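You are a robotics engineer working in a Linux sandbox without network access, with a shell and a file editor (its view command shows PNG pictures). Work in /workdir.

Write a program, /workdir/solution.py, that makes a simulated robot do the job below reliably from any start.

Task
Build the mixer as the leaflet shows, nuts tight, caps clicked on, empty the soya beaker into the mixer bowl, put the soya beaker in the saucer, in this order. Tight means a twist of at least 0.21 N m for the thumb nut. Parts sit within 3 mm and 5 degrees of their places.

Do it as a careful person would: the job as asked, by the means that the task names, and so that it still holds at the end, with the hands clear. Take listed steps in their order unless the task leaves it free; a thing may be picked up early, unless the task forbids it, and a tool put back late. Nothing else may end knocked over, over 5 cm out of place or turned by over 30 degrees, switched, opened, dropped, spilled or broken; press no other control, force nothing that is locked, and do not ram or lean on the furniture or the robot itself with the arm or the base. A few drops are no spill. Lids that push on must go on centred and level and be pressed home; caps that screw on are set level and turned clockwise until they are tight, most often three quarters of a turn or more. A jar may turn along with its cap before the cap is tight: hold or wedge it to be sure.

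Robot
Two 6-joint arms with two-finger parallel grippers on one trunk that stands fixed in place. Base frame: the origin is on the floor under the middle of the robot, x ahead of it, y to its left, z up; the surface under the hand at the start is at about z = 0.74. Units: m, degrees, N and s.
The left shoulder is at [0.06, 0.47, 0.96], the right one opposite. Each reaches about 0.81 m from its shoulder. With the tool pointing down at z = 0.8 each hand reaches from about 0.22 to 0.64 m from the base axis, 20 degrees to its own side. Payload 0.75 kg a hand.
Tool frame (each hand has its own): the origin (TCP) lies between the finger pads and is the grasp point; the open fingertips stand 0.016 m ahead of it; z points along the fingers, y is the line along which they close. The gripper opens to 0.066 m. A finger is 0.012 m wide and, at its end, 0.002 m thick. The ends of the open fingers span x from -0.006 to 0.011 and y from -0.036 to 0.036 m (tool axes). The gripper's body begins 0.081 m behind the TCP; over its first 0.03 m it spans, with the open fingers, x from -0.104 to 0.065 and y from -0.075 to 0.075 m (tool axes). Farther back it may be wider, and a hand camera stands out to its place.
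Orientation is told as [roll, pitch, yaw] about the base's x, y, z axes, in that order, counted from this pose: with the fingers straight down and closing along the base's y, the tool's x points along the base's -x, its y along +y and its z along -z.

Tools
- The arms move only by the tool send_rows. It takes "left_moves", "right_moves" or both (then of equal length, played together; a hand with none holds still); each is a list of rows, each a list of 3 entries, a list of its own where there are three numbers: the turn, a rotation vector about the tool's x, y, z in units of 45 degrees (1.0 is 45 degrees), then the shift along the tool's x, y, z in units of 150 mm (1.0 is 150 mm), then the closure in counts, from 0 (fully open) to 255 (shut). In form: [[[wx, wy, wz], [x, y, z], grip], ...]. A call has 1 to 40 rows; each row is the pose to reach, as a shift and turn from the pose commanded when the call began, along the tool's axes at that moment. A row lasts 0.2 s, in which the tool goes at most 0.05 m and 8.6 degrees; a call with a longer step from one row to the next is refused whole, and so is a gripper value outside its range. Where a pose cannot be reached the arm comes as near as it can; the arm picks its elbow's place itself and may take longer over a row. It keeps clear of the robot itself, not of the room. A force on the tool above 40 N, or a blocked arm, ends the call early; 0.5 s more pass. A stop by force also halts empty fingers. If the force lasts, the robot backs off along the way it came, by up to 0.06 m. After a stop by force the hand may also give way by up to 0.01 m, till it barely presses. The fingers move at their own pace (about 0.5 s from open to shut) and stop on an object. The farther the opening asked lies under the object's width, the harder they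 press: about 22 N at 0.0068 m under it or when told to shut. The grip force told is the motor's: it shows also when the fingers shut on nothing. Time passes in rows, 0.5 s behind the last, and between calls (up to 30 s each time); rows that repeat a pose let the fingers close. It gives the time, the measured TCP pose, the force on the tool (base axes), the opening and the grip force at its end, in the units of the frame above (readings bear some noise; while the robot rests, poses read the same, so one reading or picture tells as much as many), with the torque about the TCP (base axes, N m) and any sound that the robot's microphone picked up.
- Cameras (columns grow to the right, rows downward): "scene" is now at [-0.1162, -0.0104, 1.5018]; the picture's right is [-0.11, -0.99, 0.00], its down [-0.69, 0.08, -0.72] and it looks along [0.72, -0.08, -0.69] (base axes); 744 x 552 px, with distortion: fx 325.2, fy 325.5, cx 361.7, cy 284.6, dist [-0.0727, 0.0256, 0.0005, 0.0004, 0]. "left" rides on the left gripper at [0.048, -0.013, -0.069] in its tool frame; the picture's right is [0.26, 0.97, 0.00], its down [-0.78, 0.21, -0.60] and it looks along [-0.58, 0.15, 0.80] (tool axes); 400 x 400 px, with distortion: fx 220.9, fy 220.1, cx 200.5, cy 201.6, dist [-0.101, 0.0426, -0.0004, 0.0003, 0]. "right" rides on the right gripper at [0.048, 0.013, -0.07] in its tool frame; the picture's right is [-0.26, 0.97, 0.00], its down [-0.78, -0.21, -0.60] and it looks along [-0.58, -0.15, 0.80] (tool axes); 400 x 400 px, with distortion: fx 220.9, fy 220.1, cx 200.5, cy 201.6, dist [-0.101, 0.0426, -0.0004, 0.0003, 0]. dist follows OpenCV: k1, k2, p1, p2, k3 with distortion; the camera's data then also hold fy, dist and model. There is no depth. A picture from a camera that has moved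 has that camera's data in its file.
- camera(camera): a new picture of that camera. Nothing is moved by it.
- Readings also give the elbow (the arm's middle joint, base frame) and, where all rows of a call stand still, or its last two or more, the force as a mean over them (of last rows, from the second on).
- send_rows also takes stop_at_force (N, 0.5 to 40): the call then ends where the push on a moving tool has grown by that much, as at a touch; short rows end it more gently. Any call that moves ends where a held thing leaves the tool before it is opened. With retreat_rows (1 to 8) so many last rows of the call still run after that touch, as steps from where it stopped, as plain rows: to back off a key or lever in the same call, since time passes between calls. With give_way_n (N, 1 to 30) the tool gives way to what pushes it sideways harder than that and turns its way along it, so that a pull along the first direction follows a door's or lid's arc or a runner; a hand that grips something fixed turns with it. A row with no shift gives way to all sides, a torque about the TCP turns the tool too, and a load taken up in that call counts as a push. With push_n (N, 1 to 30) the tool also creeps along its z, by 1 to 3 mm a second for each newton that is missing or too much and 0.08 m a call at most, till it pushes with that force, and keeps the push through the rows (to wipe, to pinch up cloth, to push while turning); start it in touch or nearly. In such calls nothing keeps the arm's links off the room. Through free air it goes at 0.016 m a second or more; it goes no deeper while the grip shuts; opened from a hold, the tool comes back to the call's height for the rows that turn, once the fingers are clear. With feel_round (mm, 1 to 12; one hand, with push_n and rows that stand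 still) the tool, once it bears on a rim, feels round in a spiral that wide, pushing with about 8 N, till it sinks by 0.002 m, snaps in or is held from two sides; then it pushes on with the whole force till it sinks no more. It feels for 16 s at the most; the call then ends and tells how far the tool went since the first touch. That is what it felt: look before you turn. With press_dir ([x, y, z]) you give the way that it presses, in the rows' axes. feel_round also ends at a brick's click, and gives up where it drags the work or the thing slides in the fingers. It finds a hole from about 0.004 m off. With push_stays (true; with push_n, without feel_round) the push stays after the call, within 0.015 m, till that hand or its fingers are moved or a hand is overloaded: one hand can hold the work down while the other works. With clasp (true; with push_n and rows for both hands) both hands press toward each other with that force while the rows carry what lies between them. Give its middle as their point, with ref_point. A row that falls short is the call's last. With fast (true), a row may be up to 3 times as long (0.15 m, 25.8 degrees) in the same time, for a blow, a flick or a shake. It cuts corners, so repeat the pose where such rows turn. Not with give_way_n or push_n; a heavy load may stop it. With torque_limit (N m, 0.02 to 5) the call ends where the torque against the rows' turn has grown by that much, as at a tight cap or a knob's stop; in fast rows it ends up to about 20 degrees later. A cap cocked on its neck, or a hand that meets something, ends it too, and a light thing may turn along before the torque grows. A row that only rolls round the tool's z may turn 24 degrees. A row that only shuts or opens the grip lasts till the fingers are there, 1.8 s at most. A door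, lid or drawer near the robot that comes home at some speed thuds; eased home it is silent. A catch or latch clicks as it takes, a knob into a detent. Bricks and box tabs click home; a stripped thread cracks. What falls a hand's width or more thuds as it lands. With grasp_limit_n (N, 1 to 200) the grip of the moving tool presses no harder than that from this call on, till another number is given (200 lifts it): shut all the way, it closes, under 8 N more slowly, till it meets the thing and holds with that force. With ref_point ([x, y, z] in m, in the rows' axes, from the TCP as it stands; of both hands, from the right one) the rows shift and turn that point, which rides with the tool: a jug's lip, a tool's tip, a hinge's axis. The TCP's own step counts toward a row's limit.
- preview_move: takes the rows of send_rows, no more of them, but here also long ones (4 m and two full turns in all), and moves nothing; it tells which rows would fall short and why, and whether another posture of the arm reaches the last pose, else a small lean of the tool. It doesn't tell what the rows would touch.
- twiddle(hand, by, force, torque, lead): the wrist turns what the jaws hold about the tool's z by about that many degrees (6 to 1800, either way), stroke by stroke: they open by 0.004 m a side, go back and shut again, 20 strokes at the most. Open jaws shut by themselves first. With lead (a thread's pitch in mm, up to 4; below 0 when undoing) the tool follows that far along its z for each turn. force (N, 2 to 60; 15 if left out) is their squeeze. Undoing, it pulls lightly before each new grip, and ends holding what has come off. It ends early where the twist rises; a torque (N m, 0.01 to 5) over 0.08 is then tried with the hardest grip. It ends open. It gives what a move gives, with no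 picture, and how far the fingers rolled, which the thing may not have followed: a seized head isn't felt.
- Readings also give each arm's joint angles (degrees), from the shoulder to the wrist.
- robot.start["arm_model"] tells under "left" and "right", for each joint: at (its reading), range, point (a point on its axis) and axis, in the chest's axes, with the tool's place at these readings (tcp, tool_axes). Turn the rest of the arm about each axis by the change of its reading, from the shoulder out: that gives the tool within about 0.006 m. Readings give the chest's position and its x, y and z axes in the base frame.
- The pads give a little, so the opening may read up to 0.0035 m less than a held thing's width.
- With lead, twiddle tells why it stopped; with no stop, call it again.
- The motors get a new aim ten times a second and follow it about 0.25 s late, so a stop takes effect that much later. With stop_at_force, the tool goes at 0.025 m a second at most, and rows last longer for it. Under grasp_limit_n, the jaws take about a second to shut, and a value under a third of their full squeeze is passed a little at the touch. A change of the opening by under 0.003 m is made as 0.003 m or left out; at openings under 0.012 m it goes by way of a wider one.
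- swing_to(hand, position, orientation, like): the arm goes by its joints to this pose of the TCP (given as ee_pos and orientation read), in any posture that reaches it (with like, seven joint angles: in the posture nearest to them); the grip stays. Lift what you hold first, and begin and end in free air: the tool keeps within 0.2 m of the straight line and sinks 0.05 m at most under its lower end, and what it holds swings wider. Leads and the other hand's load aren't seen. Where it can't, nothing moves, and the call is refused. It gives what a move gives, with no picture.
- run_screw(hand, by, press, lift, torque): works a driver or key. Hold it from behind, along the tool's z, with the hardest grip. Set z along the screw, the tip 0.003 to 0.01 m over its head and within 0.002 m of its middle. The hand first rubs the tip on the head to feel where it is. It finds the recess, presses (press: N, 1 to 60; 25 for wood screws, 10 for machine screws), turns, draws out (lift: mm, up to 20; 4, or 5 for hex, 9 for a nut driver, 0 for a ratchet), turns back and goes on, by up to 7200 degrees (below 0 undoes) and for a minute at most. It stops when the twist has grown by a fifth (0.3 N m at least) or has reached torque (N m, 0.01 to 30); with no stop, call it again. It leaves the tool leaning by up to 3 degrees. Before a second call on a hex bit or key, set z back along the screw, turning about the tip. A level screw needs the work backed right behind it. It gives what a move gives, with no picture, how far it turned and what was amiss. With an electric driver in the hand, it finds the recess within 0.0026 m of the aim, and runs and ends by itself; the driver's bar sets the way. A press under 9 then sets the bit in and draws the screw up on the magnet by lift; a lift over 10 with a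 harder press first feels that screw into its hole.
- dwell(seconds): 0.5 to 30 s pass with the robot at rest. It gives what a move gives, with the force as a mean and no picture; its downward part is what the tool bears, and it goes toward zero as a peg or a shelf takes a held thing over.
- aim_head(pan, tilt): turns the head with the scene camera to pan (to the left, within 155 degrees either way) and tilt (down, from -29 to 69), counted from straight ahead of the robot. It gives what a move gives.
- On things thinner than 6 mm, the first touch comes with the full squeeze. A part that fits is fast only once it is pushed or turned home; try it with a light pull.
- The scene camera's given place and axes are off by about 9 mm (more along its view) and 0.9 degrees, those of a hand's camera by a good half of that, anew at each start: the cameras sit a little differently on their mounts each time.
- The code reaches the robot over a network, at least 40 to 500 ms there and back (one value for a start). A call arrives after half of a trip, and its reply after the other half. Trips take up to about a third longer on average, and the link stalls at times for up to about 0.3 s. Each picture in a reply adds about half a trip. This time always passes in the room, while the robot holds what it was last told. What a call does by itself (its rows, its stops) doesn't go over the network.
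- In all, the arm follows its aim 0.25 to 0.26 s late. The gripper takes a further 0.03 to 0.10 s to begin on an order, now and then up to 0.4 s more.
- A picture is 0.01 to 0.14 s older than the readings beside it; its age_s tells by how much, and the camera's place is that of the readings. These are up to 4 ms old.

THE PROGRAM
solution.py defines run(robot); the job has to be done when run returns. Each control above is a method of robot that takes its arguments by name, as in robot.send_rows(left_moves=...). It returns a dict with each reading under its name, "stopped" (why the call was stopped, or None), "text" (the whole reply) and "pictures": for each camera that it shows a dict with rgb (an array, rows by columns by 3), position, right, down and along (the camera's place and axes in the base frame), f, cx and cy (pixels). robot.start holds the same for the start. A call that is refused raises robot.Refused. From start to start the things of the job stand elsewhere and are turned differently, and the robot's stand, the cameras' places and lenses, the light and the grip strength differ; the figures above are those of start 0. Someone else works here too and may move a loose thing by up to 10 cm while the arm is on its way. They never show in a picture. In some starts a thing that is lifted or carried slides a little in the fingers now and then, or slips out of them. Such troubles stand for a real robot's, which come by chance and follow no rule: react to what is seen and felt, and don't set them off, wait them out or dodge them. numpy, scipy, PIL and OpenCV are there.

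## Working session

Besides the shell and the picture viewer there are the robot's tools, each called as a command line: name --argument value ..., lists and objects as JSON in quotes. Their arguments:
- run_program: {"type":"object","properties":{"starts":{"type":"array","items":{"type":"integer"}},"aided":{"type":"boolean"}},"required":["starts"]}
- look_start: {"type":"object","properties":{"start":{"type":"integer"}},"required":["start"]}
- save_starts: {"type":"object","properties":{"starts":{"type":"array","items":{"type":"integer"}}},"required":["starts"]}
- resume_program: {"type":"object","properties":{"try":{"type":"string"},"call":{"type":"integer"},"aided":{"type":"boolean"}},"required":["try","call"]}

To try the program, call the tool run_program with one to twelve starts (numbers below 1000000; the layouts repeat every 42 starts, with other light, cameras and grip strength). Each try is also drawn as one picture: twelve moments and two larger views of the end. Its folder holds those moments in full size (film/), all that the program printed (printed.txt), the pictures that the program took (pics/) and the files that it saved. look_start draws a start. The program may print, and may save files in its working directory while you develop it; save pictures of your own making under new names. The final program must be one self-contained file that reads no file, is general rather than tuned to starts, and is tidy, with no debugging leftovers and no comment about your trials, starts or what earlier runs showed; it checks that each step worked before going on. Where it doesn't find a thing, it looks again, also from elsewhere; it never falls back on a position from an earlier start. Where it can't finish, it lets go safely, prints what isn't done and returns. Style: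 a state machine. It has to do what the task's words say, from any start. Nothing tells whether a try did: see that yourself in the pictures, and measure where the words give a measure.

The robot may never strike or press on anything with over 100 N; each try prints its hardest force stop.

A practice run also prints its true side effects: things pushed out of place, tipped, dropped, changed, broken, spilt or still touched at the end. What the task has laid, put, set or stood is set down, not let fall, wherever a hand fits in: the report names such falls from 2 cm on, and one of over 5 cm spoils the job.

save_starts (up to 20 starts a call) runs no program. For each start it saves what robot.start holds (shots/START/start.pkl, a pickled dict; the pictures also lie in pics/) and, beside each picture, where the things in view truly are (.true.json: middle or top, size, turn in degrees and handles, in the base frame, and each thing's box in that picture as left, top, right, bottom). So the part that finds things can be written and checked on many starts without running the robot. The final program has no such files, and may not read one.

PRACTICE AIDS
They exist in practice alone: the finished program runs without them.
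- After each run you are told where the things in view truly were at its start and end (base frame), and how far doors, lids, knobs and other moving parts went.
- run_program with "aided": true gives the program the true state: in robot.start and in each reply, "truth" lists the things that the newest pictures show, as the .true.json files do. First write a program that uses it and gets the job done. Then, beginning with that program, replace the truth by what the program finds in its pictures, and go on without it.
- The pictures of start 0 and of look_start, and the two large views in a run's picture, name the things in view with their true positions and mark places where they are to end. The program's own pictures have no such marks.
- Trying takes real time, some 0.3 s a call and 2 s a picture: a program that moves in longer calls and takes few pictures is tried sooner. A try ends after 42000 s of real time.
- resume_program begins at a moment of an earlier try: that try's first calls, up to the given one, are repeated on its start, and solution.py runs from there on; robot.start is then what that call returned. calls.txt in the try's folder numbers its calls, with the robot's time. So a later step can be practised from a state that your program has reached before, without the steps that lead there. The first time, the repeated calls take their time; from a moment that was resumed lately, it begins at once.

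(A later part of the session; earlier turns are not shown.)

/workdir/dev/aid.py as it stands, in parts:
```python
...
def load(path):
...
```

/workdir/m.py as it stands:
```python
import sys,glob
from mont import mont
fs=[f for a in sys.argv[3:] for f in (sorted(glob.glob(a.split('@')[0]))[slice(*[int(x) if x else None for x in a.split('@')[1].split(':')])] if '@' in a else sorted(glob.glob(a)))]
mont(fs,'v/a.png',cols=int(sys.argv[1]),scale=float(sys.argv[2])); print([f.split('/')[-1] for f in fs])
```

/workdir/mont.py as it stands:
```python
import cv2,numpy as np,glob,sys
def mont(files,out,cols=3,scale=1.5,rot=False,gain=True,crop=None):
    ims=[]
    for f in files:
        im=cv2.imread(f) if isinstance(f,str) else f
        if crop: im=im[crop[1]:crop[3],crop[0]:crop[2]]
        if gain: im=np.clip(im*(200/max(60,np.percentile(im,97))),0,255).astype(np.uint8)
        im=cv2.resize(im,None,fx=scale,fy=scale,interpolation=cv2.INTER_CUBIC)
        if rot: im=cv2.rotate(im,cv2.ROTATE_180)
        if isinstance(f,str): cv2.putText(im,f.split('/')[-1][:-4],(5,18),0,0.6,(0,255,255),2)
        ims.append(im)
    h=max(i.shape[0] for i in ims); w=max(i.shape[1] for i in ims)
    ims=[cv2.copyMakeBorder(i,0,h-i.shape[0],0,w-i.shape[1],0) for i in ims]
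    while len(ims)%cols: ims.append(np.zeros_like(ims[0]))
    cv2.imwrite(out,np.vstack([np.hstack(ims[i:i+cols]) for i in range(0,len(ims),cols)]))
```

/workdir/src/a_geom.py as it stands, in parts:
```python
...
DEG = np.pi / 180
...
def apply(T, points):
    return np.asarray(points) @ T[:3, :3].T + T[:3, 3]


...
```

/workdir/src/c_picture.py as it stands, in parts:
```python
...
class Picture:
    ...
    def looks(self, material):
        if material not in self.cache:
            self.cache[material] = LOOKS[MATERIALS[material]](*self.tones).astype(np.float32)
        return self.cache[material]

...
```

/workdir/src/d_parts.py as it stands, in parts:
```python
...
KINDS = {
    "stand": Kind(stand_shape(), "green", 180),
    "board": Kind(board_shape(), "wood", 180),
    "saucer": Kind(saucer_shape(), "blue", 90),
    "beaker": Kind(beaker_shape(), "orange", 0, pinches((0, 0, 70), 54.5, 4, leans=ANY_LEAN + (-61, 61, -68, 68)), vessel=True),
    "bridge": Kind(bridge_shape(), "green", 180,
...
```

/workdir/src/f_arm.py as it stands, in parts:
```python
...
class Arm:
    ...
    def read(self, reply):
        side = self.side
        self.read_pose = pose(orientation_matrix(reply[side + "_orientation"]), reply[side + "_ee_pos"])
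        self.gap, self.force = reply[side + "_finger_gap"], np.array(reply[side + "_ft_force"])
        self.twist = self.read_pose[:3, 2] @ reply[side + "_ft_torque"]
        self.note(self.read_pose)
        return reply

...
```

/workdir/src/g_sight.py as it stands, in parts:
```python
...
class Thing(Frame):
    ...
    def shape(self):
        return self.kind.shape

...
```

```bash
cd /workdir && cat lg.py tr.py && cat dev/aid.py && grep -n "tighten" runs/079_start42/dev.log
```

```text
"""lg.py run [from [to]] : compact log"""
import sys,re
L=open(f'runs/{sys.argv[1]}/dev.log').read().splitlines(); a=int(sys.argv[2]) if len(sys.argv)>2 else 0; b=int(sys.argv[3]) if len(sys.argv)>3 else 1e9
full=len(sys.argv)>4; out=[]; run=[]
def flush():
    global run
    if run:
        k=run[0][1]
        if k=='stroke': out.append(f'{run[0][0]}  strokes '+' '.join('/'.join(x[2].split()[2:5:2]) for x in run))
        elif k=='peck': out.append(f'{run[0][0]}  {len(run)} pecks, last '+run[-1][2].split('peck')[1])
        else: out.append(f'{run[0][0]}  {len(run)} {k}, last '+run[-1][2].split(k)[1])
    run=[]
for l in L:
    m=re.match(r'\s*(\d+)\s+(\S+)',l)
    if not m: out.append(l); continue
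    n,k=int(m[1]),m[2]
    if not a<=n<=b or "{'stops so far'" in l and l.count(':')==1: continue
    l=re.sub(r'\s+',' ',l).strip().replace('[ ','[').replace(' ]',']')
    if k in('stroke','peck','bear','rattle') and not full:
        if run and run[0][1]!=k: flush()
        run.append((n,k,l)); continue
    flush(); out.append(l[:150])
flush(); print('\n'.join(out))
"""tr.py run n0 n1 thing[:parent] ... : estimate relative to a reference thing, and the truth"""
exec(open('/workdir/dev/lib.py').read())
L=pickle.load(open(f'runs/{sys.argv[1]}/looks.pkl','rb')); a,b=int(sys.argv[2]),int(sys.argv[3]); step=int(os.environ.get('S',1))
f=lambda v:'[%s]'%' '.join('%.1f'%x for x in v)
def tru(l,n,near):
    c=[t for t in l['truth'] or [] if NAMES.get(t['name'])==n and 'centre' in t]
    return min(c,key=lambda t:norm(np.array(t['centre'])-near)) if c else None
for l in [l for l in L if a<=l['n']<=b][::step]:
    out='%d'%l['n']
    for arg in sys.argv[4:]:
        n,ref=(arg.replace('_',' ').split(':')+['stand'])[:2]; R=[e for e in l['est'] if e[0]==ref][0][1]; rm=apply(R,KINDS[ref].shape.centre); tr=tru(l,ref,rm)
        es=[e for e in l['est'] if e[0]==n]
        if not es: continue
        e=min(es,key=lambda e:norm(e[1][:3,3]-rm)-e[2]); P=apply(e[1],KINDS[n].shape.corners); m=apply(e[1],KINDS[n].shape.centre); t=tru(l,n,m)
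        out+=' | %s%s %s tilt%s yaw%.0f'%(n,'*'*e[2],f((m-rm)*1e3),f(e[1][:2,2]/DEG),heading(e[1][:,0])/DEG)
        if t and tr: out+=' T%s t%d y%d'%(f((np.array(t['centre'])-tr['centre'])*1e3),t['tilt'],t['yaw'])
    print(out,''.join(n[0].upper() if ok else n[0] for n,ok in l['seen'] if ok is not None))
import pickle,os,io,time,sys,traceback
np.set_printoptions(precision=1,suppress=True,linewidth=200)
NAMES={'mixer stand':'stand','mixer bowl':'bowl','mixer paddle':'paddle','mixer bridge':'bridge','long sleeve':'sleeve','shaft bush':'bush','mixer crank':'crank','thumb nut':'nut','shaft cap':'shaft cap','crank cap':'crank cap','soya beaker':'beaker','saucer':'saucer','peg board':'board'}
RESUME=None; UNTIL=None
class Spy:
    def __init__(self,robot): self.r=robot; self.start=robot.start; self.Refused=robot.Refused; self.n=0; self.t=0; self.last=None; self.truth=None
    def __getattr__(self,name):
        f=getattr(self.r,name)
        def g(**k):
            self.n+=1; r=f(**k); self.t=r.get('t',self.t)
            if name!='camera': self.last=r
            else: self.truth=r.get('truth')
            ex={a:b for a,b in r.items() if not a.startswith(('left','right','chest','head','stop')) and a not in('t','text','truth','pictures') and b}
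            if ex and ('heard' in ex or ex!=self.__dict__.get('ex')): log('   ++',str(ex)[:200]); self.ex=ex
            if r.get('stopped') and 'torque_limit' not in k: log('   !!',r['stopped'][11:90])
            return r
        return g
SPY=None; LOGF=None
def log(*a): print('%5d'%SPY.n,*a,file=LOGF,flush=True)
def save(name,obj):
    class P(pickle.Pickler):
        def persistent_id(s,o):
            if o is SPY: return 'robot'
            if isinstance(o,Picture): return 'pic'
            if isinstance(o,type) and globals().get(o.__name__) is o and o.__module__==Spy.__module__: return 'c:'+o.__name__
            if isinstance(o,Shape): return 's:'+next(n for n,x in shapes().items() if x is o)
    with open(f'ck/{name}.pkl','wb') as f: P(f).dump((SPY.n,obj))
def shapes(): return {**{n:k.shape for n,k in KINDS.items()},'PEG':PEG,'MIXER':MIXER,'ER':ELBOW_ROOM}
def load(path):
    class U(pickle.Unpickler):
        def persistent_load(s,i): return SPY if i=='robot' else None if i=='pic' else shapes()[i[2:]] if i[0]=='s' else globals()[i[2:]]
    SPY.n,obj=U(open(path,'rb')).load()
    for t in obj.world.things: t.__dict__.setdefault('stubborn',0)
    for t in obj.world.things: t.__dict__.setdefault('home',None)
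    for t in obj.steps:
        t.__dict__.setdefault('presses',0)
        if 'checks' not in t.__dict__:
            t.checks=0
            if t.name=='crank': t.seat=t.seat._replace(proud=3.5*MM)
            if t.seated:
                d=t.done; t.confirm(2 if t.name=='bowl' else 1.2,10 if t.name=='crank' else 1.2); t.done=d
                if t.name=='bush': obj.steps[1].guide_by(t,91*MM)
    for t in obj.hands: t.__dict__.setdefault('clicked',False)
    obj.world.__dict__.setdefault('blocked',[])
    return obj
def show(view,things,name):
    z=2; im=np.clip(view.level*np.array([200,180,150])*0.9,0,255).astype(np.uint8)[:,:,::-1]; im=cv2.resize(np.ascontiguousarray(im),None,fx=z,fy=z,interpolation=cv2.INTER_CUBIC)
    for t,ok in things.items():
        c=Contour(view,t.shape,inv(view.pose)@t.pose,blockers_for(t,view.pose))
        for u,v in np.round((c.pixels[::2]+.5)*z-.5).astype(int): im[v:v+2,u:u+2]=(255,0,255) if ok else (0,0,255)
    cv2.putText(im,name,(5,25),0,.9,(0,255,255),2); cv2.imwrite('look/'+name+'.jpg',im)
def wrapped(owner,name):
    def deco(f):
        old=getattr(owner,name) if owner else globals()[name]
        new=lambda *a,**k:f(old,*a,**k)
        setattr(owner,name,new) if owner else globals().__setitem__(name,new)
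    return deco
LOOKLOG=[]; FITS={}
@wrapped(Fit,'__init__')
def _(old,self,picture,shape,*a,**k):
    old(self,picture,shape,*a,**k); FITS[id(shape)]=max(FITS.get(id(shape),0),self.support)
@wrapped(Hand,'look')
def _(old,self,*w,**k):
    FITS.clear(); r=old(self,*w,**k); show(self.view,self.seen,'%04d'%SPY.n); v=self.view
    LOOKLOG.append(dict(n=SPY.n,side=self.side,q=v.q,gap=v.gap,cam=v.pose,key=int(v.rgb.astype(np.int64).sum()),tc=v.rgb[9,9]/np.maximum(v.level[9,9],1e-9),wanted=[t.name for t in w],seen=[(t.name,ok) for t,ok in self.seen.items()],truth=SPY.truth,est=[(t.name,t.pose,t.held) for t in self.world.things if t.known]))
    bad=['%s:%s %.2f'%(t.name,ok,FITS.get(id(t.shape),0)) for t,ok in self.seen.items() if ok is False or (not ok and t in w)]
    if bad: log('   look',*bad)
    return r
@wrapped(None,'pick_up')
def _(old,thing,plan):
    log('  pick',thing.name,plan.hand.side,'cost %.1f lean %d w %.0f'%(plan.cost,plan.grasp.lean,plan.grasp.pinch.width*1e3),thing.middle*1e3,'->',plan.target[:3,3]*1e3); old(thing,plan); log('   gap %.1f'%(plan.hand.gap*1e3),'in hand',(thing.local-inv(plan.grasp.held))[:3,3]*1e3,'turn',pose_gap(thing.local,inv(plan.grasp.held))[3:]/DEG)
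@wrapped(None,'pull')
def _(old,hand,stand,drag,grasp):
    p0=place_of(stand.pose); old(hand,stand,drag,grasp); log('  pull',hand.side,drag.end,round(drag.turn/DEG),'creep'*bool(drag.creep),p0*[1e3,1e3,57.3],'want',drag.places[-1]*[1e3,1e3,57.3],'guess',place_of(stand.pose)*[1e3,1e3,57.3])
@wrapped(None,'drag')
def _(old,thing,plan):
    log('  drag',thing.name,plan.hand.side,thing.pose[:3,3]*1e3,'->',plan.target[:3,3]*1e3); old(thing,plan)
@wrapped(None,'find')
def _(old,thing,*a,**k):
    r=old(thing,*a,**k)
    if not r or thing.merit<.7 or JOB.surveys>1 or len(a)>1: log('  find',thing.name,r,'%.2f'%thing.merit,thing.middle*1e3)
    return r
@wrapped(None,'make_out')
def _(old,thing,views):
    r=old(thing,views); show(views[-1],{thing:r},'%04dm'%SPY.n); log('  make_out',thing.name,r,'%.2f'%thing.merit,'axis',thing.pose[:3,2]*10); return r
@wrapped(None,'find_caught')
def _(old,thing,seat,views):
    r=old(thing,seat,views); show(views[-1],{thing:r},'%04dm'%SPY.n); log('  find_caught',thing.name,r,'%.2f'%thing.merit,(inv(seat.parent.pose@seat.local)@thing.pose)[:3,3]*1e3); return r
@wrapped(Fitting,'straighten')
def _(old,F): a=at(F); L=F.thing.local; old(F); log('   straighten',a,at(F),'turned',pose_gap(F.thing.local,L)[3:]/DEG)
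def at(F): return F.place*1e3
Fitting.pecked=lambda F,entry:log('   peck off',F.offset[:2]*1e3,'rim %.1f yaw %.1f'%(entry*1e3,heading((inv(F.seat.parent.pose@F.local)@F.thing.pose)[:,0])/DEG*bool(F.thing.kind.period)),'at',at(F))
@wrapped(Fitting,'back_out')
def _(old,F,s):
    a=at(F); r=old(F,s); log('    back out from',a,'to',at(F),'middle',r*1e3); return r
@wrapped(Fitting,'rattle')
def _(old,F,*a,**k): h=F.height; old(F,*a,**k); log('   rattle %.1f'%(h*1e3),at(F))
@wrapped(Fitting,'let_go')
def _(old,F):
    a=at(F); r=old(F); log('   let go at',a,'seen',r,(F.thing.local-F.seat.local)[:3,3]*1e3); return r
@wrapped(Arm,'bear')
def _(old,h,q,force,point):
    r=old(h,q,force,point); log('    bear',force,'at',apply(h.pose,point)*1e3,'read',h.force,'gap %.1f'%(h.gap*1e3)); return r
@wrapped(Arm,'send')
def _(old,h,c,**o):
    q=h.q[5]; r=old(h,c,**o)
    if 'torque_limit' in o: log('    stroke %.0f twist %.2f gap %.1f'%((h.q[5]-q)/DEG,h.twist,h.gap*1e3),h.stopped and h.stopped[:30] or '')
    return r
@wrapped(Arm,'relax')
def _(old,h,*a):
    if h.twist<-.25: log('    final twist %.2f'%h.twist)
    return old(h,*a)
def run(robot):
    global SPY,LOGF,JOB
    SPY=Spy(robot); LOGF=open('dev.log','w'); os.makedirs('ck',exist_ok=True); os.makedirs('look',exist_ok=True)
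    if RESUME: JOB=job=load(RESUME); state=job.choose
    else: JOB=job=Job(SPY); state=job.wake
    try:
        while state:
            if state.__name__=='choose': save('%04d'%SPY.n,job)
            else: log('== %s'%state.__name__,'(%s)'%(job.left_to_do() or [''])[0],'t %.0f'%SPY.t,*[place_of(job.stand.pose)*[1e3,1e3,57.3]]*(state.__name__=='walk_stand'))
            if UNTIL and UNTIL(job,state): break
            try: state=state()
            except (Setback,robot.Refused) as e:
                log('SETBACK',e,'/'.join(f.name for f in traceback.extract_tb(e.__traceback__)[1:] if f.name not in('<lambda>','_')))
                job.setbacks[job.left_to_do()[:1]]+=1; state=job.recover if job.setbacks[job.left_to_do()[:1]]<min(MOST_SETBACKS,8) else job.give_up
    except Exception: log(traceback.format_exc()); print('CRASH')
    pickle.dump(LOOKLOG,open('looks.pkl','wb'))
    log('stand',place_of(job.stand.pose)*[1e3,1e3,57.3],'t %.0f'%SPY.t,'setbacks',sum(job.setbacks.values()),'mem',__import__('resource').getrusage(0).ru_maxrss//1024)
217:  763 == tighten_nut (fit the nut) t 1608
235:  921 == tighten_nut (fit the nut) t 1910
```

```bash
cd /workdir && python lg.py 079_start42 700 1060 full; S=2 python tr.py 079_start42 740 1050 nut
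```

```text
704 gap 28.6 in hand [-1. 0.2 1.] turn [-0.7 0.9 0.]
704 == fit (fit the bush) t 1502
716 peck off [0. 0.] rim 42.0 yaw 0.0 at [-1.1 -1. 27.9]
723 let go at [-2.1 0.4 0.4] seen True [-0. -0.4 0.7]
723 == check_seat (fit the bush) t 1538
727 == fetch (fit the nut) t 1541
727 pick nut right cost 0.4 lean 15 w 28 [660.1 -381. 747.2] -> [360.4 -24.1 859.]
742 gap 25.1 in hand [-1.5 -0.3 1.2] turn [0.7 -2.3 0.2]
742 == fit (fit the nut) t 1570
754 peck off [0. 0.] rim 18.0 yaw 0.0 at [-2.5 -0.7 7.7]
759 let go at [-2.7 -0.8 5.8] seen True [0.4 0.4 7.6]
759 == check_seat (fit the nut) t 1600
763 == tighten_nut (fit the nut) t 1608
775 stroke 295 twist -0.05 gap 24.9
786 stroke 295 twist -0.04 gap 26.2
797 stroke 295 twist -0.03 gap 24.9
808 stroke 294 twist -0.01 gap 26.4
817 stroke 294 twist -0.05 gap 25.1
827 stroke 294 twist -0.05 gap 25.5
836 stroke 295 twist -0.04 gap 25.1
846 stroke 82 twist 0.02 gap 26.8 stopped in row 15 (right hand)
877 stroke 37 twist 0.13 gap 24.9 stopped in row 7 (right hand):
887 final twist -0.41
891 == fetch (fit the nut) t 1854
891 pick nut right cost 0.2 lean 0 w 28 [345.1 -217.3 747.] -> [542.5 -195.8 859.]
904 gap 25.1 in hand [-0.9 0. 0.1] turn [-0.3 -2.5 -0.]
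904 == fit (fit the nut) t 1879
912 peck off [0. 0.] rim 18.0 yaw -0.0 at [0. -1.1 7.8]
917 let go at [0. -1. 7.8] seen True [-0.5 0.5 5.7]
917 == check_seat (fit the nut) t 1903
921 == tighten_nut (fit the nut) t 1910
931 stroke 295 twist -0.07 gap 25.1
942 stroke 294 twist -0.04 gap 26.2
951 stroke 294 twist -0.02 gap 25.1
962 stroke 295 twist -0.10 gap 26.4
973 stroke 295 twist -0.04 gap 24.9
983 stroke 29 twist 0.19 gap 17.8 stopped in row 6 (right hand):
999 final twist -0.39
1003 == fetch (fit the crank) t 2068
1003 pick crank right cost 0.3 lean 0 w 24 [575.4 -427. 757.] -> [454. -109.6 869.3]
1014 gap 23.3 in hand [1. 0.1 0.] turn [0. -0.8 -0.4]
1014 == fit (fit the crank) t 2086
1022 peck off [0. 0.] rim 22.0 yaw -0.1 at [-0.4 -2.2 13.7]
1029 let go at [0.2 0.2 0.8] seen True [-0.2 0.2 2.3]
1029 == check_seat (fit the crank) t 2114
1033 == fetch (fit the crank cap) t 2121
1033 pick crank cap right cost 4.8 lean 30 w 21 [356.2 -359.6 758.8] -> [504.4 -159.5 873.7]
1045 gap 20.2 in hand [0.1 -0. -0.9] turn [0.3 0.6 -0.5]
1045 == fit (fit the crank cap) t 2142
1047 look crank:None 0.00
1057 peck off [0. 0.] rim 22.0 yaw -0.0 at [1. -3. 8.1]
742 | nut* [208.8 -272.0 -35.0] tilt[2.2 2.2] yaw-1 T[211.0 -269.0 -32.0] t0 y36 CN
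746 | nut* [-90.0 86.2 92.7] tilt[0.4 -0.2] yaw61 T[-90.0 87.0 95.0] t4 y99 BBPSN
759 | nut [-91.4 85.9 64.0] tilt[-0.1 0.0] yaw137 T[-91.0 85.0 65.0] t0 y99 BPSN
763 | nut [-91.3 85.9 63.2] tilt[-0.4 -0.2] yaw137 T[-91.0 85.0 65.0] t0 y99 SPBSN
779 | nut [-91.2 86.0 62.1] tilt[-0.1 -0.3] yaw137 T[-91.0 86.0 65.0] t0 y158 N
790 | nut [-91.1 86.0 60.9] tilt[0.0 -0.3] yaw137 T[-91.0 86.0 64.0] t0 y-134 N
801 | nut [-91.1 86.0 59.9] tilt[0.1 -0.4] yaw137 T[-91.0 86.0 62.0] t0 y-68 N
812 | nut [-91.0 86.1 59.3] tilt[0.2 -0.5] yaw137 T[-91.0 86.0 61.0] t0 y-5 N
821 | nut [-91.0 86.1 57.8] tilt[0.2 -0.6] yaw137 T[-91.0 86.0 60.0] t0 y67 N
831 | nut [-91.0 86.1 56.6] tilt[0.2 -0.7] yaw137 T[-91.0 85.0 59.0] t0 y131 N
840 | nut [-91.0 86.1 55.9] tilt[0.3 -0.8] yaw137 T[-91.0 85.0 58.0] t0 y-157 N
871 | nut [-91.0 86.2 55.5] tilt[0.3 -0.8] yaw137 T[-91.0 85.0 58.0] t0 y78 N
891 | nut [-90.9 86.3 56.2] tilt[0.3 -0.9] yaw137 T[-91.0 85.0 58.0] t0 y47 BBSN
897 | nut [-91.0 86.2 56.2] tilt[0.3 -0.9] yaw137 T[-91.0 85.0 58.0] t0 y47 BSN
906 | nut* [116.7 -93.2 106.5] tilt[-0.5 -0.9] yaw-74 T[118.0 -92.0 109.0] t2 y-141 BBSSN
910 | nut* [90.9 -85.9 80.0] tilt[0.3 0.0] yaw-74 T[92.0 -85.0 81.0] t2 y-141 BBBSN
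920 | nut [-90.6 86.5 55.9] tilt[0.3 -0.8] yaw137 T[-91.0 85.0 58.0] t0 y47 NSP
924 | nut [-90.1 87.1 55.9] tilt[0.3 -0.8] yaw136 T[-91.0 85.0 58.0] t0 y47 SSN
936 | nut [-90.4 86.8 55.8] tilt[0.3 -0.8] yaw136 T[-91.0 85.0 58.0] t0 y47 SSN
947 | nut [-90.5 86.7 55.8] tilt[0.3 -0.8] yaw136 T[-91.0 85.0 58.0] t0 y47 SSN
956 | nut [-90.6 86.6 55.8] tilt[0.3 -0.8] yaw137 T[-91.0 85.0 58.0] t0 y47 SSN
967 | nut [-90.7 86.5 55.8] tilt[0.3 -0.8] yaw137 T[-91.0 85.0 58.0] t0 y47 SSN
978 | nut [-90.7 86.5 55.8] tilt[0.3 -0.8] yaw137 T[-91.0 85.0 58.0] t0 y47 SSN
1006 | nut [-90.1 87.1 55.8] tilt[0.3 -0.8] yaw136 T[-91.0 86.0 58.0] t0 y47 C
1014 | nut [-90.1 87.1 55.8] tilt[0.3 -0.8] yaw136 T[-91.0 86.0 58.0] t0 y47 C
1018 | nut [-90.5 86.7 55.7] tilt[0.3 -0.8] yaw136 T[-91.0 86.0 58.0] t0 y47 BBBPC
1026 | nut [-90.6 86.6 55.7] tilt[0.3 -0.8] yaw136 T[-91.0 86.0 58.0] t0 y47 BBBPC
1032 | nut [-90.7 86.5 55.6] tilt[0.3 -0.8] yaw137 T[-91.0 86.0 58.0] t0 y47 CBP
1036 | nut [-90.7 86.5 55.6] tilt[0.3 -0.8] yaw137 T[-91.0 86.0 58.0] t0 y47 BSC
1045 | nut [-90.6 86.6 55.6] tilt[0.3 -0.8] yaw137 T[-91.0 86.0 58.0] t0 y47 BC
1049 | nut [-90.1 87.1 55.6] tilt[0.3 -0.8] yaw136 T[-91.0 86.0 58.0] t0 y47 BNBCC
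```

```bash
cd /workdir && for r in runs/070_* runs/072_* runs/079_*; do echo $r; python lg.py $(basename $r) | grep -A1 "strokes" | grep -v "^--" | cut -c1-150; done
```

```text
runs/070_start47
469  strokes 294/-0.02 295/-0.03 295/-0.02 295/-0.04 295/-0.03 294/-0.04 294/-0.11 155/0.24
543 final twist -0.39
600  strokes 294/-0.09 295/-0.04 295/-0.02 295/-0.01 295/-0.01 295/-0.03 294/0.03 172/0.15
690 final twist -0.46
runs/070_start58
692  strokes 294/-0.00 294/-0.05 294/-0.08 295/-0.07 295/-0.06 295/-0.08 295/-0.04 139/0.21
772 final twist -0.41
825  strokes 294/-0.05 294/-0.05 294/-0.02 294/-0.08 295/-0.05 294/-0.06 294/-0.03 127/0.22
909 final twist -0.38
runs/070_start68
571  strokes 295/-0.04 295/-0.07 295/-0.08 294/-0.05 295/-0.04 295/-0.07 295/-0.05 140/0.24
645 final twist -0.38
703  strokes 295/-0.03 295/-0.06 295/-0.08 295/-0.05 294/-0.08 294/-0.02 294/-0.10 126/0.30
779 final twist -0.39
runs/070_start73
523  strokes 295/-0.03 295/-0.04 295/-0.03 295/-0.06 295/-0.07 295/-0.05 294/-0.09 116/0.19
597 final twist -0.39
653  strokes 294/-0.04 294/-0.08 294/-0.04 294/-0.08 294/-0.08 294/-0.08 294/-0.05 123/0.22
727 final twist -0.39
runs/072_start130
448  strokes 295/-0.03 295/-0.02 295/-0.06 294/-0.05 295/-0.05 295/-0.06 295/0.02 166/0.19
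542 final twist -0.35
599  strokes 295/-0.04 295/-0.04 295/-0.01 295/-0.04 295/-0.06 294/-0.05 294/-0.03 126/0.16
674 final twist -0.39
runs/072_start61
565  strokes 295/-0.06 294/-0.09 294/-0.04 294/-0.07 295/-0.05 294/-0.04 295/-0.04 137/0.22
644 final twist -0.39
688  strokes 295/-0.04 295/-0.08 294/-0.06 295/-0.03 294/-0.06 295/-0.10 295/-0.05 119/0.28
757 final twist -0.41
runs/072_start63
681  strokes 294/-0.04 294/-0.05 294/-0.02 294/-0.07 295/-0.05 295/-0.06 294/-0.08 127/0.19
765 final twist -0.40
824  strokes 294/-0.06 295/-0.06 295/-0.05 294/-0.04 295/-0.02 295/-0.03 294/-0.08 111/0.15
905 final twist -0.40
runs/072_start64
runs/072_start69
runs/079_start136
579  strokes 295/-0.04 294/-0.08 294/-0.01 294/-0.00 294/-0.04 294/-0.04 294/-0.11 139/0.20
645 final twist -0.43
689  strokes 295/-0.03 295/-0.03 294/-0.07 295/-0.06 294/-0.04 295/-0.02 295/-0.06 172/0.27
771 final twist -0.45
runs/079_start42
775  strokes 295/-0.05 295/-0.04 295/-0.03 294/-0.01 294/-0.05 294/-0.05 295/-0.04 82/0.02 37/0.13
887 final twist -0.41
931  strokes 295/-0.07 294/-0.04 294/-0.02 295/-0.10 295/-0.04 29/0.19
999 final twist -0.39
runs/079_start43
614  strokes 294/-0.05 295/-0.06 294/-0.07 295/-0.04 295/-0.09 294/-0.03 295/-0.09 132/0.19
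696 final twist -0.40
947  strokes 295/-0.09 295/-0.06 294/-0.08 295/-0.04 295/-0.03 295/-0.04 295/-0.08 171/0.26
1033 final twist -0.43
runs/079_start44
554  strokes 294/-0.05 294/-0.07 295/-0.09 295/-0.04 295/-0.05 294/-0.07 295/-0.06 168/0.22
629 final twist -0.41
676  strokes 294/-0.05 295/-0.06 294/-0.08 295/-0.02 295/-0.08 294/-0.05 295/-0.03 133/0.17
752 final twist -0.40
runs/079_start49
596  strokes 294/-0.02 294/-0.08 295/-0.04 295/-0.02 295/-0.04 294/-0.04 295/-0.03 294/-0.05 124/0.14
698 final twist -0.43
749  strokes 295/-0.09 294/-0.05 294/-0.05 294/0.02 295/-0.00 295/-0.04 295/-0.03 142/0.22
828 final twist -0.42
runs/079_start69
600  strokes 295/-0.02 294/-0.06 295/-0.12 295/-0.05 295/-0.04 295/-0.06 295/-0.08 120/0.21
677 final twist -0.42
724  strokes 295/-0.08 295/-0.02 295/-0.08 295/-0.06 294/-0.06 295/-0.08 295/-0.02 179/0.20
811 final twist -0.47
```

```bash
cd /workdir && ls runs/079_start42/look | awk '$1>="0960" && $1<="1010"' | tr '\n' ' '; sed -n '974,1003p' runs/079_start42/calls.txt | cut -c1-200; python m.py 3 0.6 runs/079_start42/look/{0967,0977,0978,1003}.jpg 2>&1 | tail -1
```

```text
0966.jpg 0967.jpg 0977.jpg 0978.jpg 1003.jpg 1006.jpg 1009.jpg 974 2034.5 s send_rows
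975 2035.6 s send_rows
976 2039.0 s send_rows
977 2039.1 s camera
978 2039.4 s camera
979 2041.5 s send_rows
980 2043.3 s send_rows
981 2045.0 s send_rows
982 2046.2 s send_rows
983 2048.3 s send_rows
984 2049.3 s send_rows
985 2050.3 s send_rows
986 2051.3 s send_rows
987 2052.3 s send_rows
988 2053.2 s send_rows
989 2054.2 s send_rows
990 2055.2 s send_rows
991 2056.2 s send_rows
992 2057.2 s send_rows
993 2058.1 s send_rows
994 2059.1 s send_rows
995 2060.1 s send_rows
996 2061.1 s send_rows
997 2062.1 s send_rows
998 2063.1 s send_rows
999 2064.0 s send_rows
1000 2064.8 s send_rows
1001 2066.0 s send_rows
1002 2068.2 s send_rows
1003 2068.3 s camera
['0967.jpg', '0977.jpg', '0978.jpg', '1003.jpg']
```

```bash
cd /workdir && cat src/f_arm.py
```

```text
# ---------------------------------------------------------------------------
# The arms: kinematics, and moves that allow for the joints' play
# ---------------------------------------------------------------------------

class Setback(Exception):
    """A step did not work as meant; the state machine decides how to go on."""


class NoViewpoint(Setback):
    """There is no place from which to look at something."""


class NoWay(Setback):
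    """No way was found to take or move a thing."""


def orientation_matrix(roll_pitch_yaw):
    return Rotation.from_euler("xyz", roll_pitch_yaw, degrees=True).as_matrix() @ TOOL_DOWN


def raised(T, height):
    return T + np.outer([0, 0, height, 0], [0, 0, 0, 1])


def within(miss, allowed):
    return norm(miss[:2]) < allowed[0] and (np.abs(miss) < allowed).all()


class Arm:
    UPPER, CRANKED, FOREARM, HAND = 0.30585, 11.227 * DEG, 0.3, 0.1998
    LOWEST = np.radians([-120, -95, 14, -150, 18, -168])
    HIGHEST = np.radians([120, 68, 165, 150, 120, 168])
    EASY = np.radians([[-90, -60, 50, -60, 45, -110], [90, 50, 140, 60, 110, 110], [30, 20, 20, 60, 20, 50]])
    OFFSETS = np.radians([1.0, 0.4, 0.5, 2.6, 2.0, 2.6])
    WANDER = np.radians([0.04, 0.04, 0.06, 0.08, 0.08, 0.08])
    SCATTER = np.radians([0.09, 0.13, 0.18, 0.13, 0.16, 0.13])
    LEARNABLE = np.radians([[0.8, 1.8, 3.0, 2.0, 2.0, 1.5], [0.1, 0.5, 0.3, 0.12, 0.15, 0.12]]).T
    STIFFNESS = np.array([130, 180, 180, 35, 35, 7.4])
    OPENING = 0.066

    def __init__(self, robot, estimator, side):
        self.robot, self.estimator, self.side = robot, estimator, side
        self.sign = 1 if side == "right" else -1
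        self.shoulder = np.array([0.06, -0.47 * self.sign, 0.96])
        self.errors = np.zeros(15)
        self.index = estimator.enrol(self, np.diag(np.r_[self.OFFSETS, self.WANDER, 0.005, 0.005, 0.001] ** 2))
        self.q = None
        self.read(robot.start)
        self.command = self.q.copy()
        self.learnt, self.doubt = np.zeros((6, 2)), np.tile(np.diag([25.0, 0.5]), (6, 1, 1))
        self.grip, self.held, self.stopped, self.clicked = 0, None, None, False

    # Kinematics. Joint vectors are readings; poses are true ones, as far as the filter knows.

    def chain(self, q):
        """The nominal tool pose, and each joint's axis and a point on it."""
        turret = rot_z(q[0])
        elbow = self.shoulder + (turret @ rot_y(q[1] + self.CRANKED))[:, 2] * self.UPPER
        forearm = turret @ rot_y(q[1] + q[2])
        wrist = elbow + forearm[:, 2] * self.FOREARM
        rolled = forearm @ rot_z(q[3])
        R = rolled @ rot_y(q[4]) @ rot_z(q[5])
        axes = np.array([UP, turret[:, 1], turret[:, 1], forearm[:, 2], rolled[:, 1], R[:, 2]])
        points = np.array([self.shoulder, self.shoulder, elbow, wrist, wrist, wrist])
        return pose(R, wrist + R[:, 2] * self.HAND), axes, points

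    def inverse(self, T):
        """The nominal joint angles for a tool pose, or for an array of them."""
        w = T[..., :3, 3] - T[..., :3, 2] * self.HAND - self.shoulder
        a, b, d = self.UPPER, self.FOREARM, np.linalg.norm(w, axis=-1)
        lift = np.arccos(np.clip((a * a + d * d - b * b) / (2 * a * d), -1, 1))
        bend = np.arccos(np.clip((d * d - a * a - b * b) / (2 * a * b), -1, 1))
        q1, q2 = np.arctan2(w[..., 1], w[..., 0]), np.arccos(w[..., 2] / d) - lift - self.CRANKED
        q3 = bend + self.CRANKED
        c1, s1, c, s = (f(angle)[..., None] for angle in (q1, q2 + q3) for f in (np.cos, np.sin))
        outward, y = c1 * T[..., 0, :3] + s1 * T[..., 1, :3], c1 * T[..., 1, :3] - s1 * T[..., 0, :3]
        x, z = c * outward - s * T[..., 2, :3], s * outward + c * T[..., 2, :3]
        return np.stack([q1, q2, q3, np.arctan2(y[..., 2], x[..., 2]), np.arccos(np.clip(z[..., 2], -1, 1)),
                         np.arctan2(z[..., 1], -z[..., 0])], -1)

    def shift(self, step):
        self.errors += step

    def tool_at(self, q):
        T = self.chain(q + self.errors[:6] + self.errors[6:12])[0]
        T[:3, 3] += self.errors[12:]
        return T

    @property
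    def pose(self):
        return self.tool_at(self.q)

    def locate(self):
        _, axes, points = self.chain(self.q + self.errors[:6])
        twists = np.vstack([cross(points + self.errors[12:], axes).T, axes.T])
        J = self.estimator.locate()[1]
        J[:, self.index] = np.hstack([twists, twists, np.eye(6, 3)])
        return self.pose, J

    def readings_for(self, T):
        return self.inverse(T - pose(np.eye(3), self.errors[12:]) + np.eye(4)) - self.errors[:6] - self.errors[6:12]

    def solve(self, T, margin=0.0):
        """The readings at which the tool truly is at T, or None if it can't get there."""
        q = self.readings_for(T)
        return q if (q > self.LOWEST + margin).all() and (q < self.HIGHEST - margin).all() else None

    def strain(self, T):
        """How awkward tool poses are for the arm; infinite where they are out of reach."""
        q = self.readings_for(T)
        beyond = np.maximum(0, np.maximum(self.EASY[0] - q, q - self.EASY[1])) / self.EASY[2]
        reached = ((q > self.LOWEST + 2.5 * DEG) & (q < self.HIGHEST - 2.5 * DEG)).all(-1)
        return np.where(reached, (beyond ** 2).sum(-1), np.inf)

    # Readings

    def note(self, T):
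        """Takes in a read tool pose; the part of the arm's error that wanders fades with travel."""
        q = self.inverse(T)
        if self.q is not None:
            keep = np.exp(-norm(q - self.q) / (40 * DEG) - 0.01)
            wander = slice(self.index.start + 6, self.index.start + 12)
            self.errors[6:12] *= keep
            self.estimator.replace(wander, keep * np.eye(len(self.estimator.P))[wander])
            self.estimator.P[wander, wander] += (1 - keep ** 2) * np.diag(self.WANDER ** 2)
        self.q = q

    def read(self, reply):
        side = self.side
        self.read_pose = pose(orientation_matrix(reply[side + "_orientation"]), reply[side + "_ee_pos"])
        self.gap, self.force = reply[side + "_finger_gap"], np.array(reply[side + "_ft_force"])
        self.twist = self.read_pose[:3, 2] @ reply[side + "_ft_torque"]
        self.note(self.read_pose)
        return reply

    # Moves

    def play(self, q):
        """The middle and half the width of the band, counted from the command, in which the readings rest."""
        T, axes, points = self.chain(q)
        moment = 9 * (points[3] + T[:3, 2] * 0.085 - points)
        moment[1:3] += 7.75 * (points[2] - points[1:3]) + 4 * (points[3] - points[1:3])
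        load = (cross(moment, -UP) * axes).sum(1)
        sag = [0, 0.25, 0.4, 0, 0, 0] + load * [0, 0.14, 0, 0.45, 0.3, 0]
        half = [0.14, 0.5, 0.42, 0.15, 0.18, 0.15] + load * [0, 0.08, 0, 0, 0, 0]
        return sag * DEG + self.learnt[:, 0], half * DEG + self.learnt[:, 1]

    def learn_play(self, miss, sense, travel):
        """A small Kalman filter for each joint. The band's middle changes with the posture."""
        keep = np.exp(-travel / 0.25 - 0.002)
        self.doubt[:, 0, 0] += (1 - keep ** 2) * (25 - self.doubt[:, 0, 0])
        self.doubt[:, [0, 1], [1, 0]] *= keep
        dragged = (sense == 0) & (np.abs(miss) > 0.15 * DEG)
        sense = np.where(dragged, np.sign(miss), sense)
        h = np.column_stack([np.abs(sense), -sense])
        Ph = np.einsum("jab,jb->ja", self.doubt, h)
        gain = Ph / (1 + (h * Ph).sum(1, keepdims=True))
        self.doubt -= gain[:, :, None] * Ph[:, None]
        self.learnt = np.clip(self.learnt + gain * miss[:, None], -self.LEARNABLE, self.LEARNABLE)

    def commands_along(self, path):
        """Commands that make the readings follow path, where that ends, and which way each joint went last."""
        commands, last, sense = [], self.q, np.zeros(6)
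        for q in path:
            moving = np.abs(q - last) > 0.02 * DEG
            sense = np.where(moving, np.sign(q - last), sense)
            sag, half = self.play(q)
            if not commands:
                commands.append(last - sag + sense * half)
            last = np.where(moving, q, last)
            commands.append(last - sag + sense * half)
        return commands, last, sense

    def rows_for(self, commands):
        """Splits the commands into steps that a row may take."""
        steps, last = [], self.command
        for q in commands:
            count, load = 0, 1.0
            while load >= 1:
                count = int(max(count, 1) * load - 1e-9) + 1
                part = [last + (q - last) * k / count for k in range(count + 1)]
                tools = [self.chain(p)[0] for p in part]
                gaps = [pose_gap(a, b) for a, b in zip(tools, tools[1:])]
                turn = 8.3 * DEG if (q != last)[:5].any() else 23 * DEG
                load = max(max(norm(gap[:3]) / 0.048, norm(gap[3:]) / turn) for gap in gaps)
            steps += part[1:]
            last = q
        return steps

    def send(self, commands, **options):
        """Plays joint commands; returns the last reply."""
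        steps = self.rows_for(commands)
        while True:
            batch, steps = steps[:40], steps[40:]
            back = inv(self.chain(self.command)[0])
            rows = [[list(rot_log(D[:3, :3]) / (45 * DEG)), list(D[:3, 3] / 0.15), self.grip]
                    for D in (back @ self.chain(q)[0] for q in batch)]
            reply = self.read(self.robot.send_rows(**{self.side + "_moves": rows}, **options))
            self.command = batch[-1]
            self.clicked |= any(word in str(reply.get("heard")) for word in ("snap", "click"))
            self.stopped = reply["stopped"] or next((key for key in reply if "out of reach" in key), None)
            if self.stopped:
                self.command = self.q.copy()
            if self.stopped or not steps:
                return reply

    def follow(self, path, rest=3, contact=False, **options):
        """Moves along a path of readings and ends with the motors at ease. Free moves teach it the play."""
        travel = 0.4 * norm((path[-1] - self.q)[:5])
        if travel > 0.1:
            self.learnt[:, 0] *= 0.3
        commands, end, sense = self.commands_along(path)
        reply = self.send(commands + commands[-1:] * rest + [end - self.play(end)[0]], **options)
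        self.learn_play(*((0 * end, 0 * sense) if self.stopped or contact else (self.q - end, sense)), travel)
        return reply

    def ramp(self, command, rows, rest):
        return self.send([self.command + (command - self.command) * min(1, (k + 1) / rows) for k in range(rows + rest)])

    def relax(self, rows=1):
        """Takes the load off the motors where the arm stands."""
        return self.ramp(self.q - self.play(self.q)[0], rows, rows > 1)

    def bear(self, q, force, point):
        """Commands the posture q, and so far beyond it that a point of the tool pushes with the force."""
        torques = force @ self.levers(point)[:3]
        sag, half = self.play(q)
        return self.ramp(q - sag + np.clip(torques, -1, 1) * half + torques / self.STIFFNESS, 2, 2)

    def straight(self, goal, step=0.02, start=None):
        """Readings along the straight way to goal, or None."""
        start = self.pose if start is None else start
        gap = pose_gap(goal, start)
        count = int(max(norm(gap[:3]), norm(gap[3:]) * 0.2) / step) + 1
        path = [self.solve(nudged(start, gap * (k + 1) / count), -2 * DEG) for k in range(count)]
        if any(q is None for q in path):
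            return None
        return path if np.abs(np.diff([self.readings_for(start)] + path, axis=0)).max() < 30 * DEG else None

    def move(self, goal, step=0.02, **options):
        path = self.straight(goal, step)
        if path is None:
            raise Setback("a straight move is out of reach")
        return self.follow(path, **options)

    def levers(self, point):
        """How a point of the tool shifts, and how the tool turns, with each joint."""
        T, axes, points = self.chain(self.q + self.errors[:6])
        return np.vstack([cross(axes, apply(T, point) - points).T, axes.T])

    def miss(self, goal, point):
        return np.r_[apply(goal, point) - apply(self.pose, point), pose_gap(goal, self.pose)[3:]]

    def trim(self, miss, levers, allowed):
        """The change of readings that best makes up for a miss. Each joint that moves adds scatter."""
        miss, J = miss / allowed, levers / allowed[:, None]
        best = miss @ miss, np.zeros(6)
        for choice in range(1, 64):
            free, dq = [j for j in range(6) if choice >> j & 1], np.zeros(6)
            dq[free] = np.linalg.lstsq(J[:, free], miss, rcond=1e-3)[0]
            cost = norm(J @ dq - miss) ** 2 + 0.5 * norm((J * self.SCATTER)[:, free]) ** 2
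            if cost < best[0]:
                best = cost, dq
        return best[1]

    def settle(self, goal, point=(0, 0, 0), across=MM, along=2 * MM, lean=DEG, turn=None, tries=5, hover=0.0):
        """Brings a point of the tool to its place in goal, or to where a dip by hover will take it there."""
        allowed = np.array([across, across, along, lean, lean, turn or lean])
        for _ in range(tries):
            miss, levers = self.miss(goal, point), self.levers(point)
            if hover:
                shear = np.eye(6)
                shear[:2, 2] = -levers[:2, 1] / levers[2, 1]
                miss, levers = shear @ miss + np.eye(6)[2] * hover, shear @ levers
            dq = self.trim(miss, levers, allowed)
            if within(miss, allowed) or not dq.any():
                break
            self.follow([self.q + dq])
            if self.stopped:
                break

    def dip(self, point, depth):
        """Lowers a point of the tool by the shoulder alone, which bears lightly on whatever stops it."""
        step = -np.eye(6)[1] * depth / self.levers(point)[2, 1]
        self.follow([self.q + step / 2, self.q + step], 4, depth > 0)

    def set_grip(self, gap, rows=1, **options):
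        self.grip = int(np.clip(round(255 * (1 - gap / self.OPENING)), 0, 255))
        return self.send([self.command] * rows, **options)

    def swing(self, T):
        """A long move through free air that also puts the command at a known place."""
        angles = Rotation.from_matrix(T[:3, :3] @ TOOL_DOWN).as_euler("xyz", degrees=True)
        self.read(self.robot.swing_to(hand=self.side, position=list(T[:3, 3]), orientation=list(angles)))
        self.command = self.inverse(T)
```

View /workdir/v/a.png

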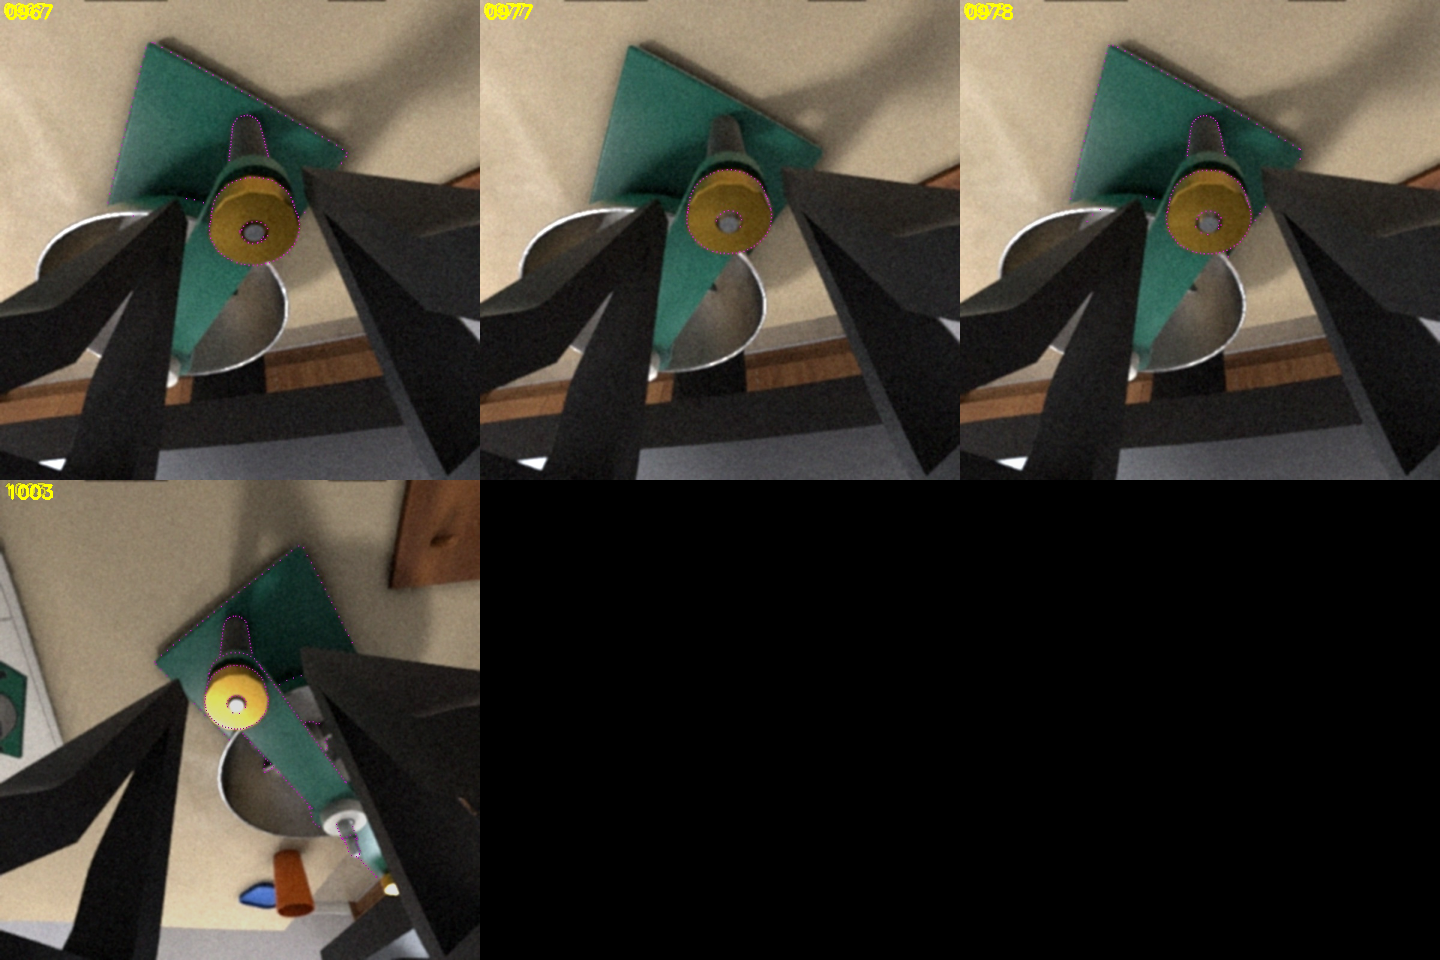

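```bash
cd /workdir && cat > t58.py <<'EOF'
exec(open('/workdir/dev/lib.py').read())
L=pickle.load(open(f'runs/{sys.argv[1]}/looks.pkl','rb')); a,b=int(sys.argv[2]),int(sys.argv[3])
for l in L:
    if a<=l['n']<=b:
        es=[np.round(apply(e[1],KINDS['nut'].shape.centre)*1e3,1) for e in l['est'] if e[0]=='nut']
        ts=[(t['centre'],t['yaw'],t['tilt']) for t in l['truth'] or [] if t['name']=='thumb nut']
        print(l['n'],np.round(l['q']/DEG),es[1] if len(sys.argv)<5 else es[0],[t for t in ts if t[0][0]>.45])
EOF
python t58.py 079_start42 915 1030
```

```text
917 [29. 52. 34.  4. 97. 56.] [ 542.2 -197.1  871.9] [([0.542, -0.188, 0.873], -141.0, 0)]
920 [ 34.  18.  94. -13.  45. -16.] [ 542.1 -196.9  873.1] [([0.542, -0.188, 0.873], -141.0, 0)]
921 [ 34.  18.  94. -13.  45. -16.] [ 542.6 -196.4  873.2] [([0.542, -0.188, 0.873], -141.0, 0)]
924 [  29.   47.   42.    3.   89. -150.] [ 542.7 -196.4  873.1] [([0.542, -0.188, 0.873], -141.0, 0)]
935 [  30.   48.   47.    2.   85. -150.] [ 542.7 -196.3  872. ] [([0.542, -0.188, 0.872], -93.0, 0)]
936 [  30.   48.   47.    2.   85. -150.] [ 542.8 -196.3  871.7] [([0.542, -0.188, 0.872], -93.0, 0)]
946 [  30.   49.   48.    2.   83. -150.] [ 542.8 -196.3  871.1] [([0.543, -0.188, 0.871], -25.0, 0)]
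947 [  30.   49.   48.    2.   83. -150.] [ 542.8 -196.2  871. ] [([0.543, -0.188, 0.871], -25.0, 0)]
955 [  30.   49.   47.    2.   84. -150.] [ 542.8 -196.2  869.9] [([0.543, -0.188, 0.87], 43.0, 0)]
956 [  30.   49.   48.    2.   84. -150.] [ 542.9 -196.2  869.7] [([0.543, -0.188, 0.87], 43.0, 0)]
966 [  30.   49.   48.    2.   83. -150.] [ 542.9 -196.2  869.1] [([0.543, -0.188, 0.869], 111.0, 0)]
967 [  30.   49.   48.    2.   83. -150.] [ 542.9 -196.2  869. ] [([0.543, -0.188, 0.869], 111.0, 0)]
977 [  30.   48.   49.    2.   83. -150.] [ 542.9 -196.1  867.6] [([0.543, -0.188, 0.868], 177.0, 0)]
978 [  30.   48.   49.    2.   83. -150.] [ 542.9 -196.1  867.8] [([0.543, -0.188, 0.868], 177.0, 0)]
1003 [ 29.  47.  47.   0.  88. -87.] [ 543.3 -197.   867.9] [([0.542, -0.188, 0.868], 113.0, 0)]
1006 [  7.  51.  58.   3.  70. -30.] [ 543.3 -196.9  868. ] []
1009 [  7.  53.  59.   2.  68. -29.] [ 543.3 -196.9  868. ] []
1014 [  7.  52.  59.   2.  69. -29.] [ 543.3 -196.9  868. ] []
1016 [ 46.  38.  55.   1.  85. -92.] [ 543.3 -197.1  868.2] []
1018 [ 43.  40.  55.   1.  85. -94.] [ 543.2 -197.2  868.3] []
1020 [ 43.  40.  57.   1.  82. -94.] [ 543.3 -197.2  868.4] []
1026 [ 43.  41.  61.   1.  77. -94.] [ 543.2 -197.2  868.4] []
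1029 [ 43.  39.  58.   1.  82. -94.] [ 543.3 -197.2  868.4] []
```

```bash
cd /workdir && python lg.py 079_start43 330 400; python - <<'EOF'
exec(open('/workdir/dev/lib.py').read())
L=pickle.load(open('runs/079_start43/looks.pkl','rb'))
for l in L:
    if 345<=l['n']<=385: print(l['n'],l['side'],np.round(l['q']/DEG),np.round(l['cam'][:3,3]*1e3))
EOF
ls runs/079_start43 runs/079_start43/film; cat runs/079_start43/printed.txt | head
```

```text
330  3 pecks, last  off [1.3 -2.2] rim 123.5 yaw -0.0 at [-2.5 -2.9 108.3]
353 let go at [-1.1 -2.7 0.3] seen True [-0.1 0.1 0.2]
353 == check_seat (fit the sleeve) t 754
357 == fetch (fit the sleeve) t 760
357 pick sleeve right cost 0.0 lean 0 w 20 [299.6 -254.4 795.1] -> [504.8 -168.8 754.1]
360 look sleeve:False 0.24
361 look sleeve:False 0.23
361 SETBACK the sleeve is not where it was seen fetch/pick_up/take_hold/reach_for/confirm
361 == recover (fit the sleeve) t 769
364 == seek (fit the sleeve) t 774
370 ++ {'hardest press of base, trunk or arm so far': '37 N'}
370 !! row 8 (right hand): the arm was blocked (upper arm on something outside); the c
370 SETBACK the right arm was stopped: stopped in row 8 (right hand): the arm was blocked (upper arm on something outside); the commanded pose is now 
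370 == recover (fit the sleeve) t 787
373 ++ {'hardest press of base, trunk or arm so far': '46 N'}
373 !! row 5 (right hand): the arm was blocked (upper arm on something outside); the c
373 == seek (fit the sleeve) t 790
373 == survey (fit the sleeve) t 790
397 find sleeve True 0.91 [316.1 -237.1 795.4]
397 == fetch (fit the sleeve) t 856
397 pick sleeve right cost 0.0 lean 0 w 20 [316.1 -237.1 795.4] -> [504.5 -169.7 754.3]
353 right [ 61.  35.  75.  -2.  70. -24.] [290. -61. 917.]
356 right [ 59.   9. 112.   3.  46. -17.] [ 241. -149.  942.]
357 right [ 59.   9. 112.   3.  46. -17.] [ 241. -149.  942.]
360 right [  43.    5.  122.   -2.   53. -105.] [ 323. -272.  924.]
361 right [  43.    5.  122.   -2.   53. -105.] [ 322. -272.  923.]
367 right [  57.  -23.  131.  -32.   59. -109.] [ 284. -291. 1057.]
369 right [  69.  -21.  129.  -31.   58. -111.] [ 243. -235. 1055.]
376 right [  1.   2.  97. -21.  98. -99.] [ 390. -540. 1084.]
378 right [  -1.   23.   65.  -16.   89. -105.] [ 544. -547. 1089.]
380 right [  34.   25.   64.  -30.   78. -112.] [ 546. -260. 1098.]
382 right [  35.   27.   66.   -7.   64. -115.] [ 539. -184. 1059.]
384 right [  61.   27.   58.  -17.   92. -103.] [ 360.  -66. 1092.]
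runs/079_start43:
calls.txt
ck
dev.log
film
film.png
look
looks.pkl
pics
printed.txt
solution.py

runs/079_start43/film:
00_0s.png
01_57s.png
02_143s.png
03_279s.png
04_432s.png
05_669s.png
06_978s.png
07_1214s.png
08_1499s.png
09_1951s.png
10_2401s.png
11_2812s.png
The job is done.
```

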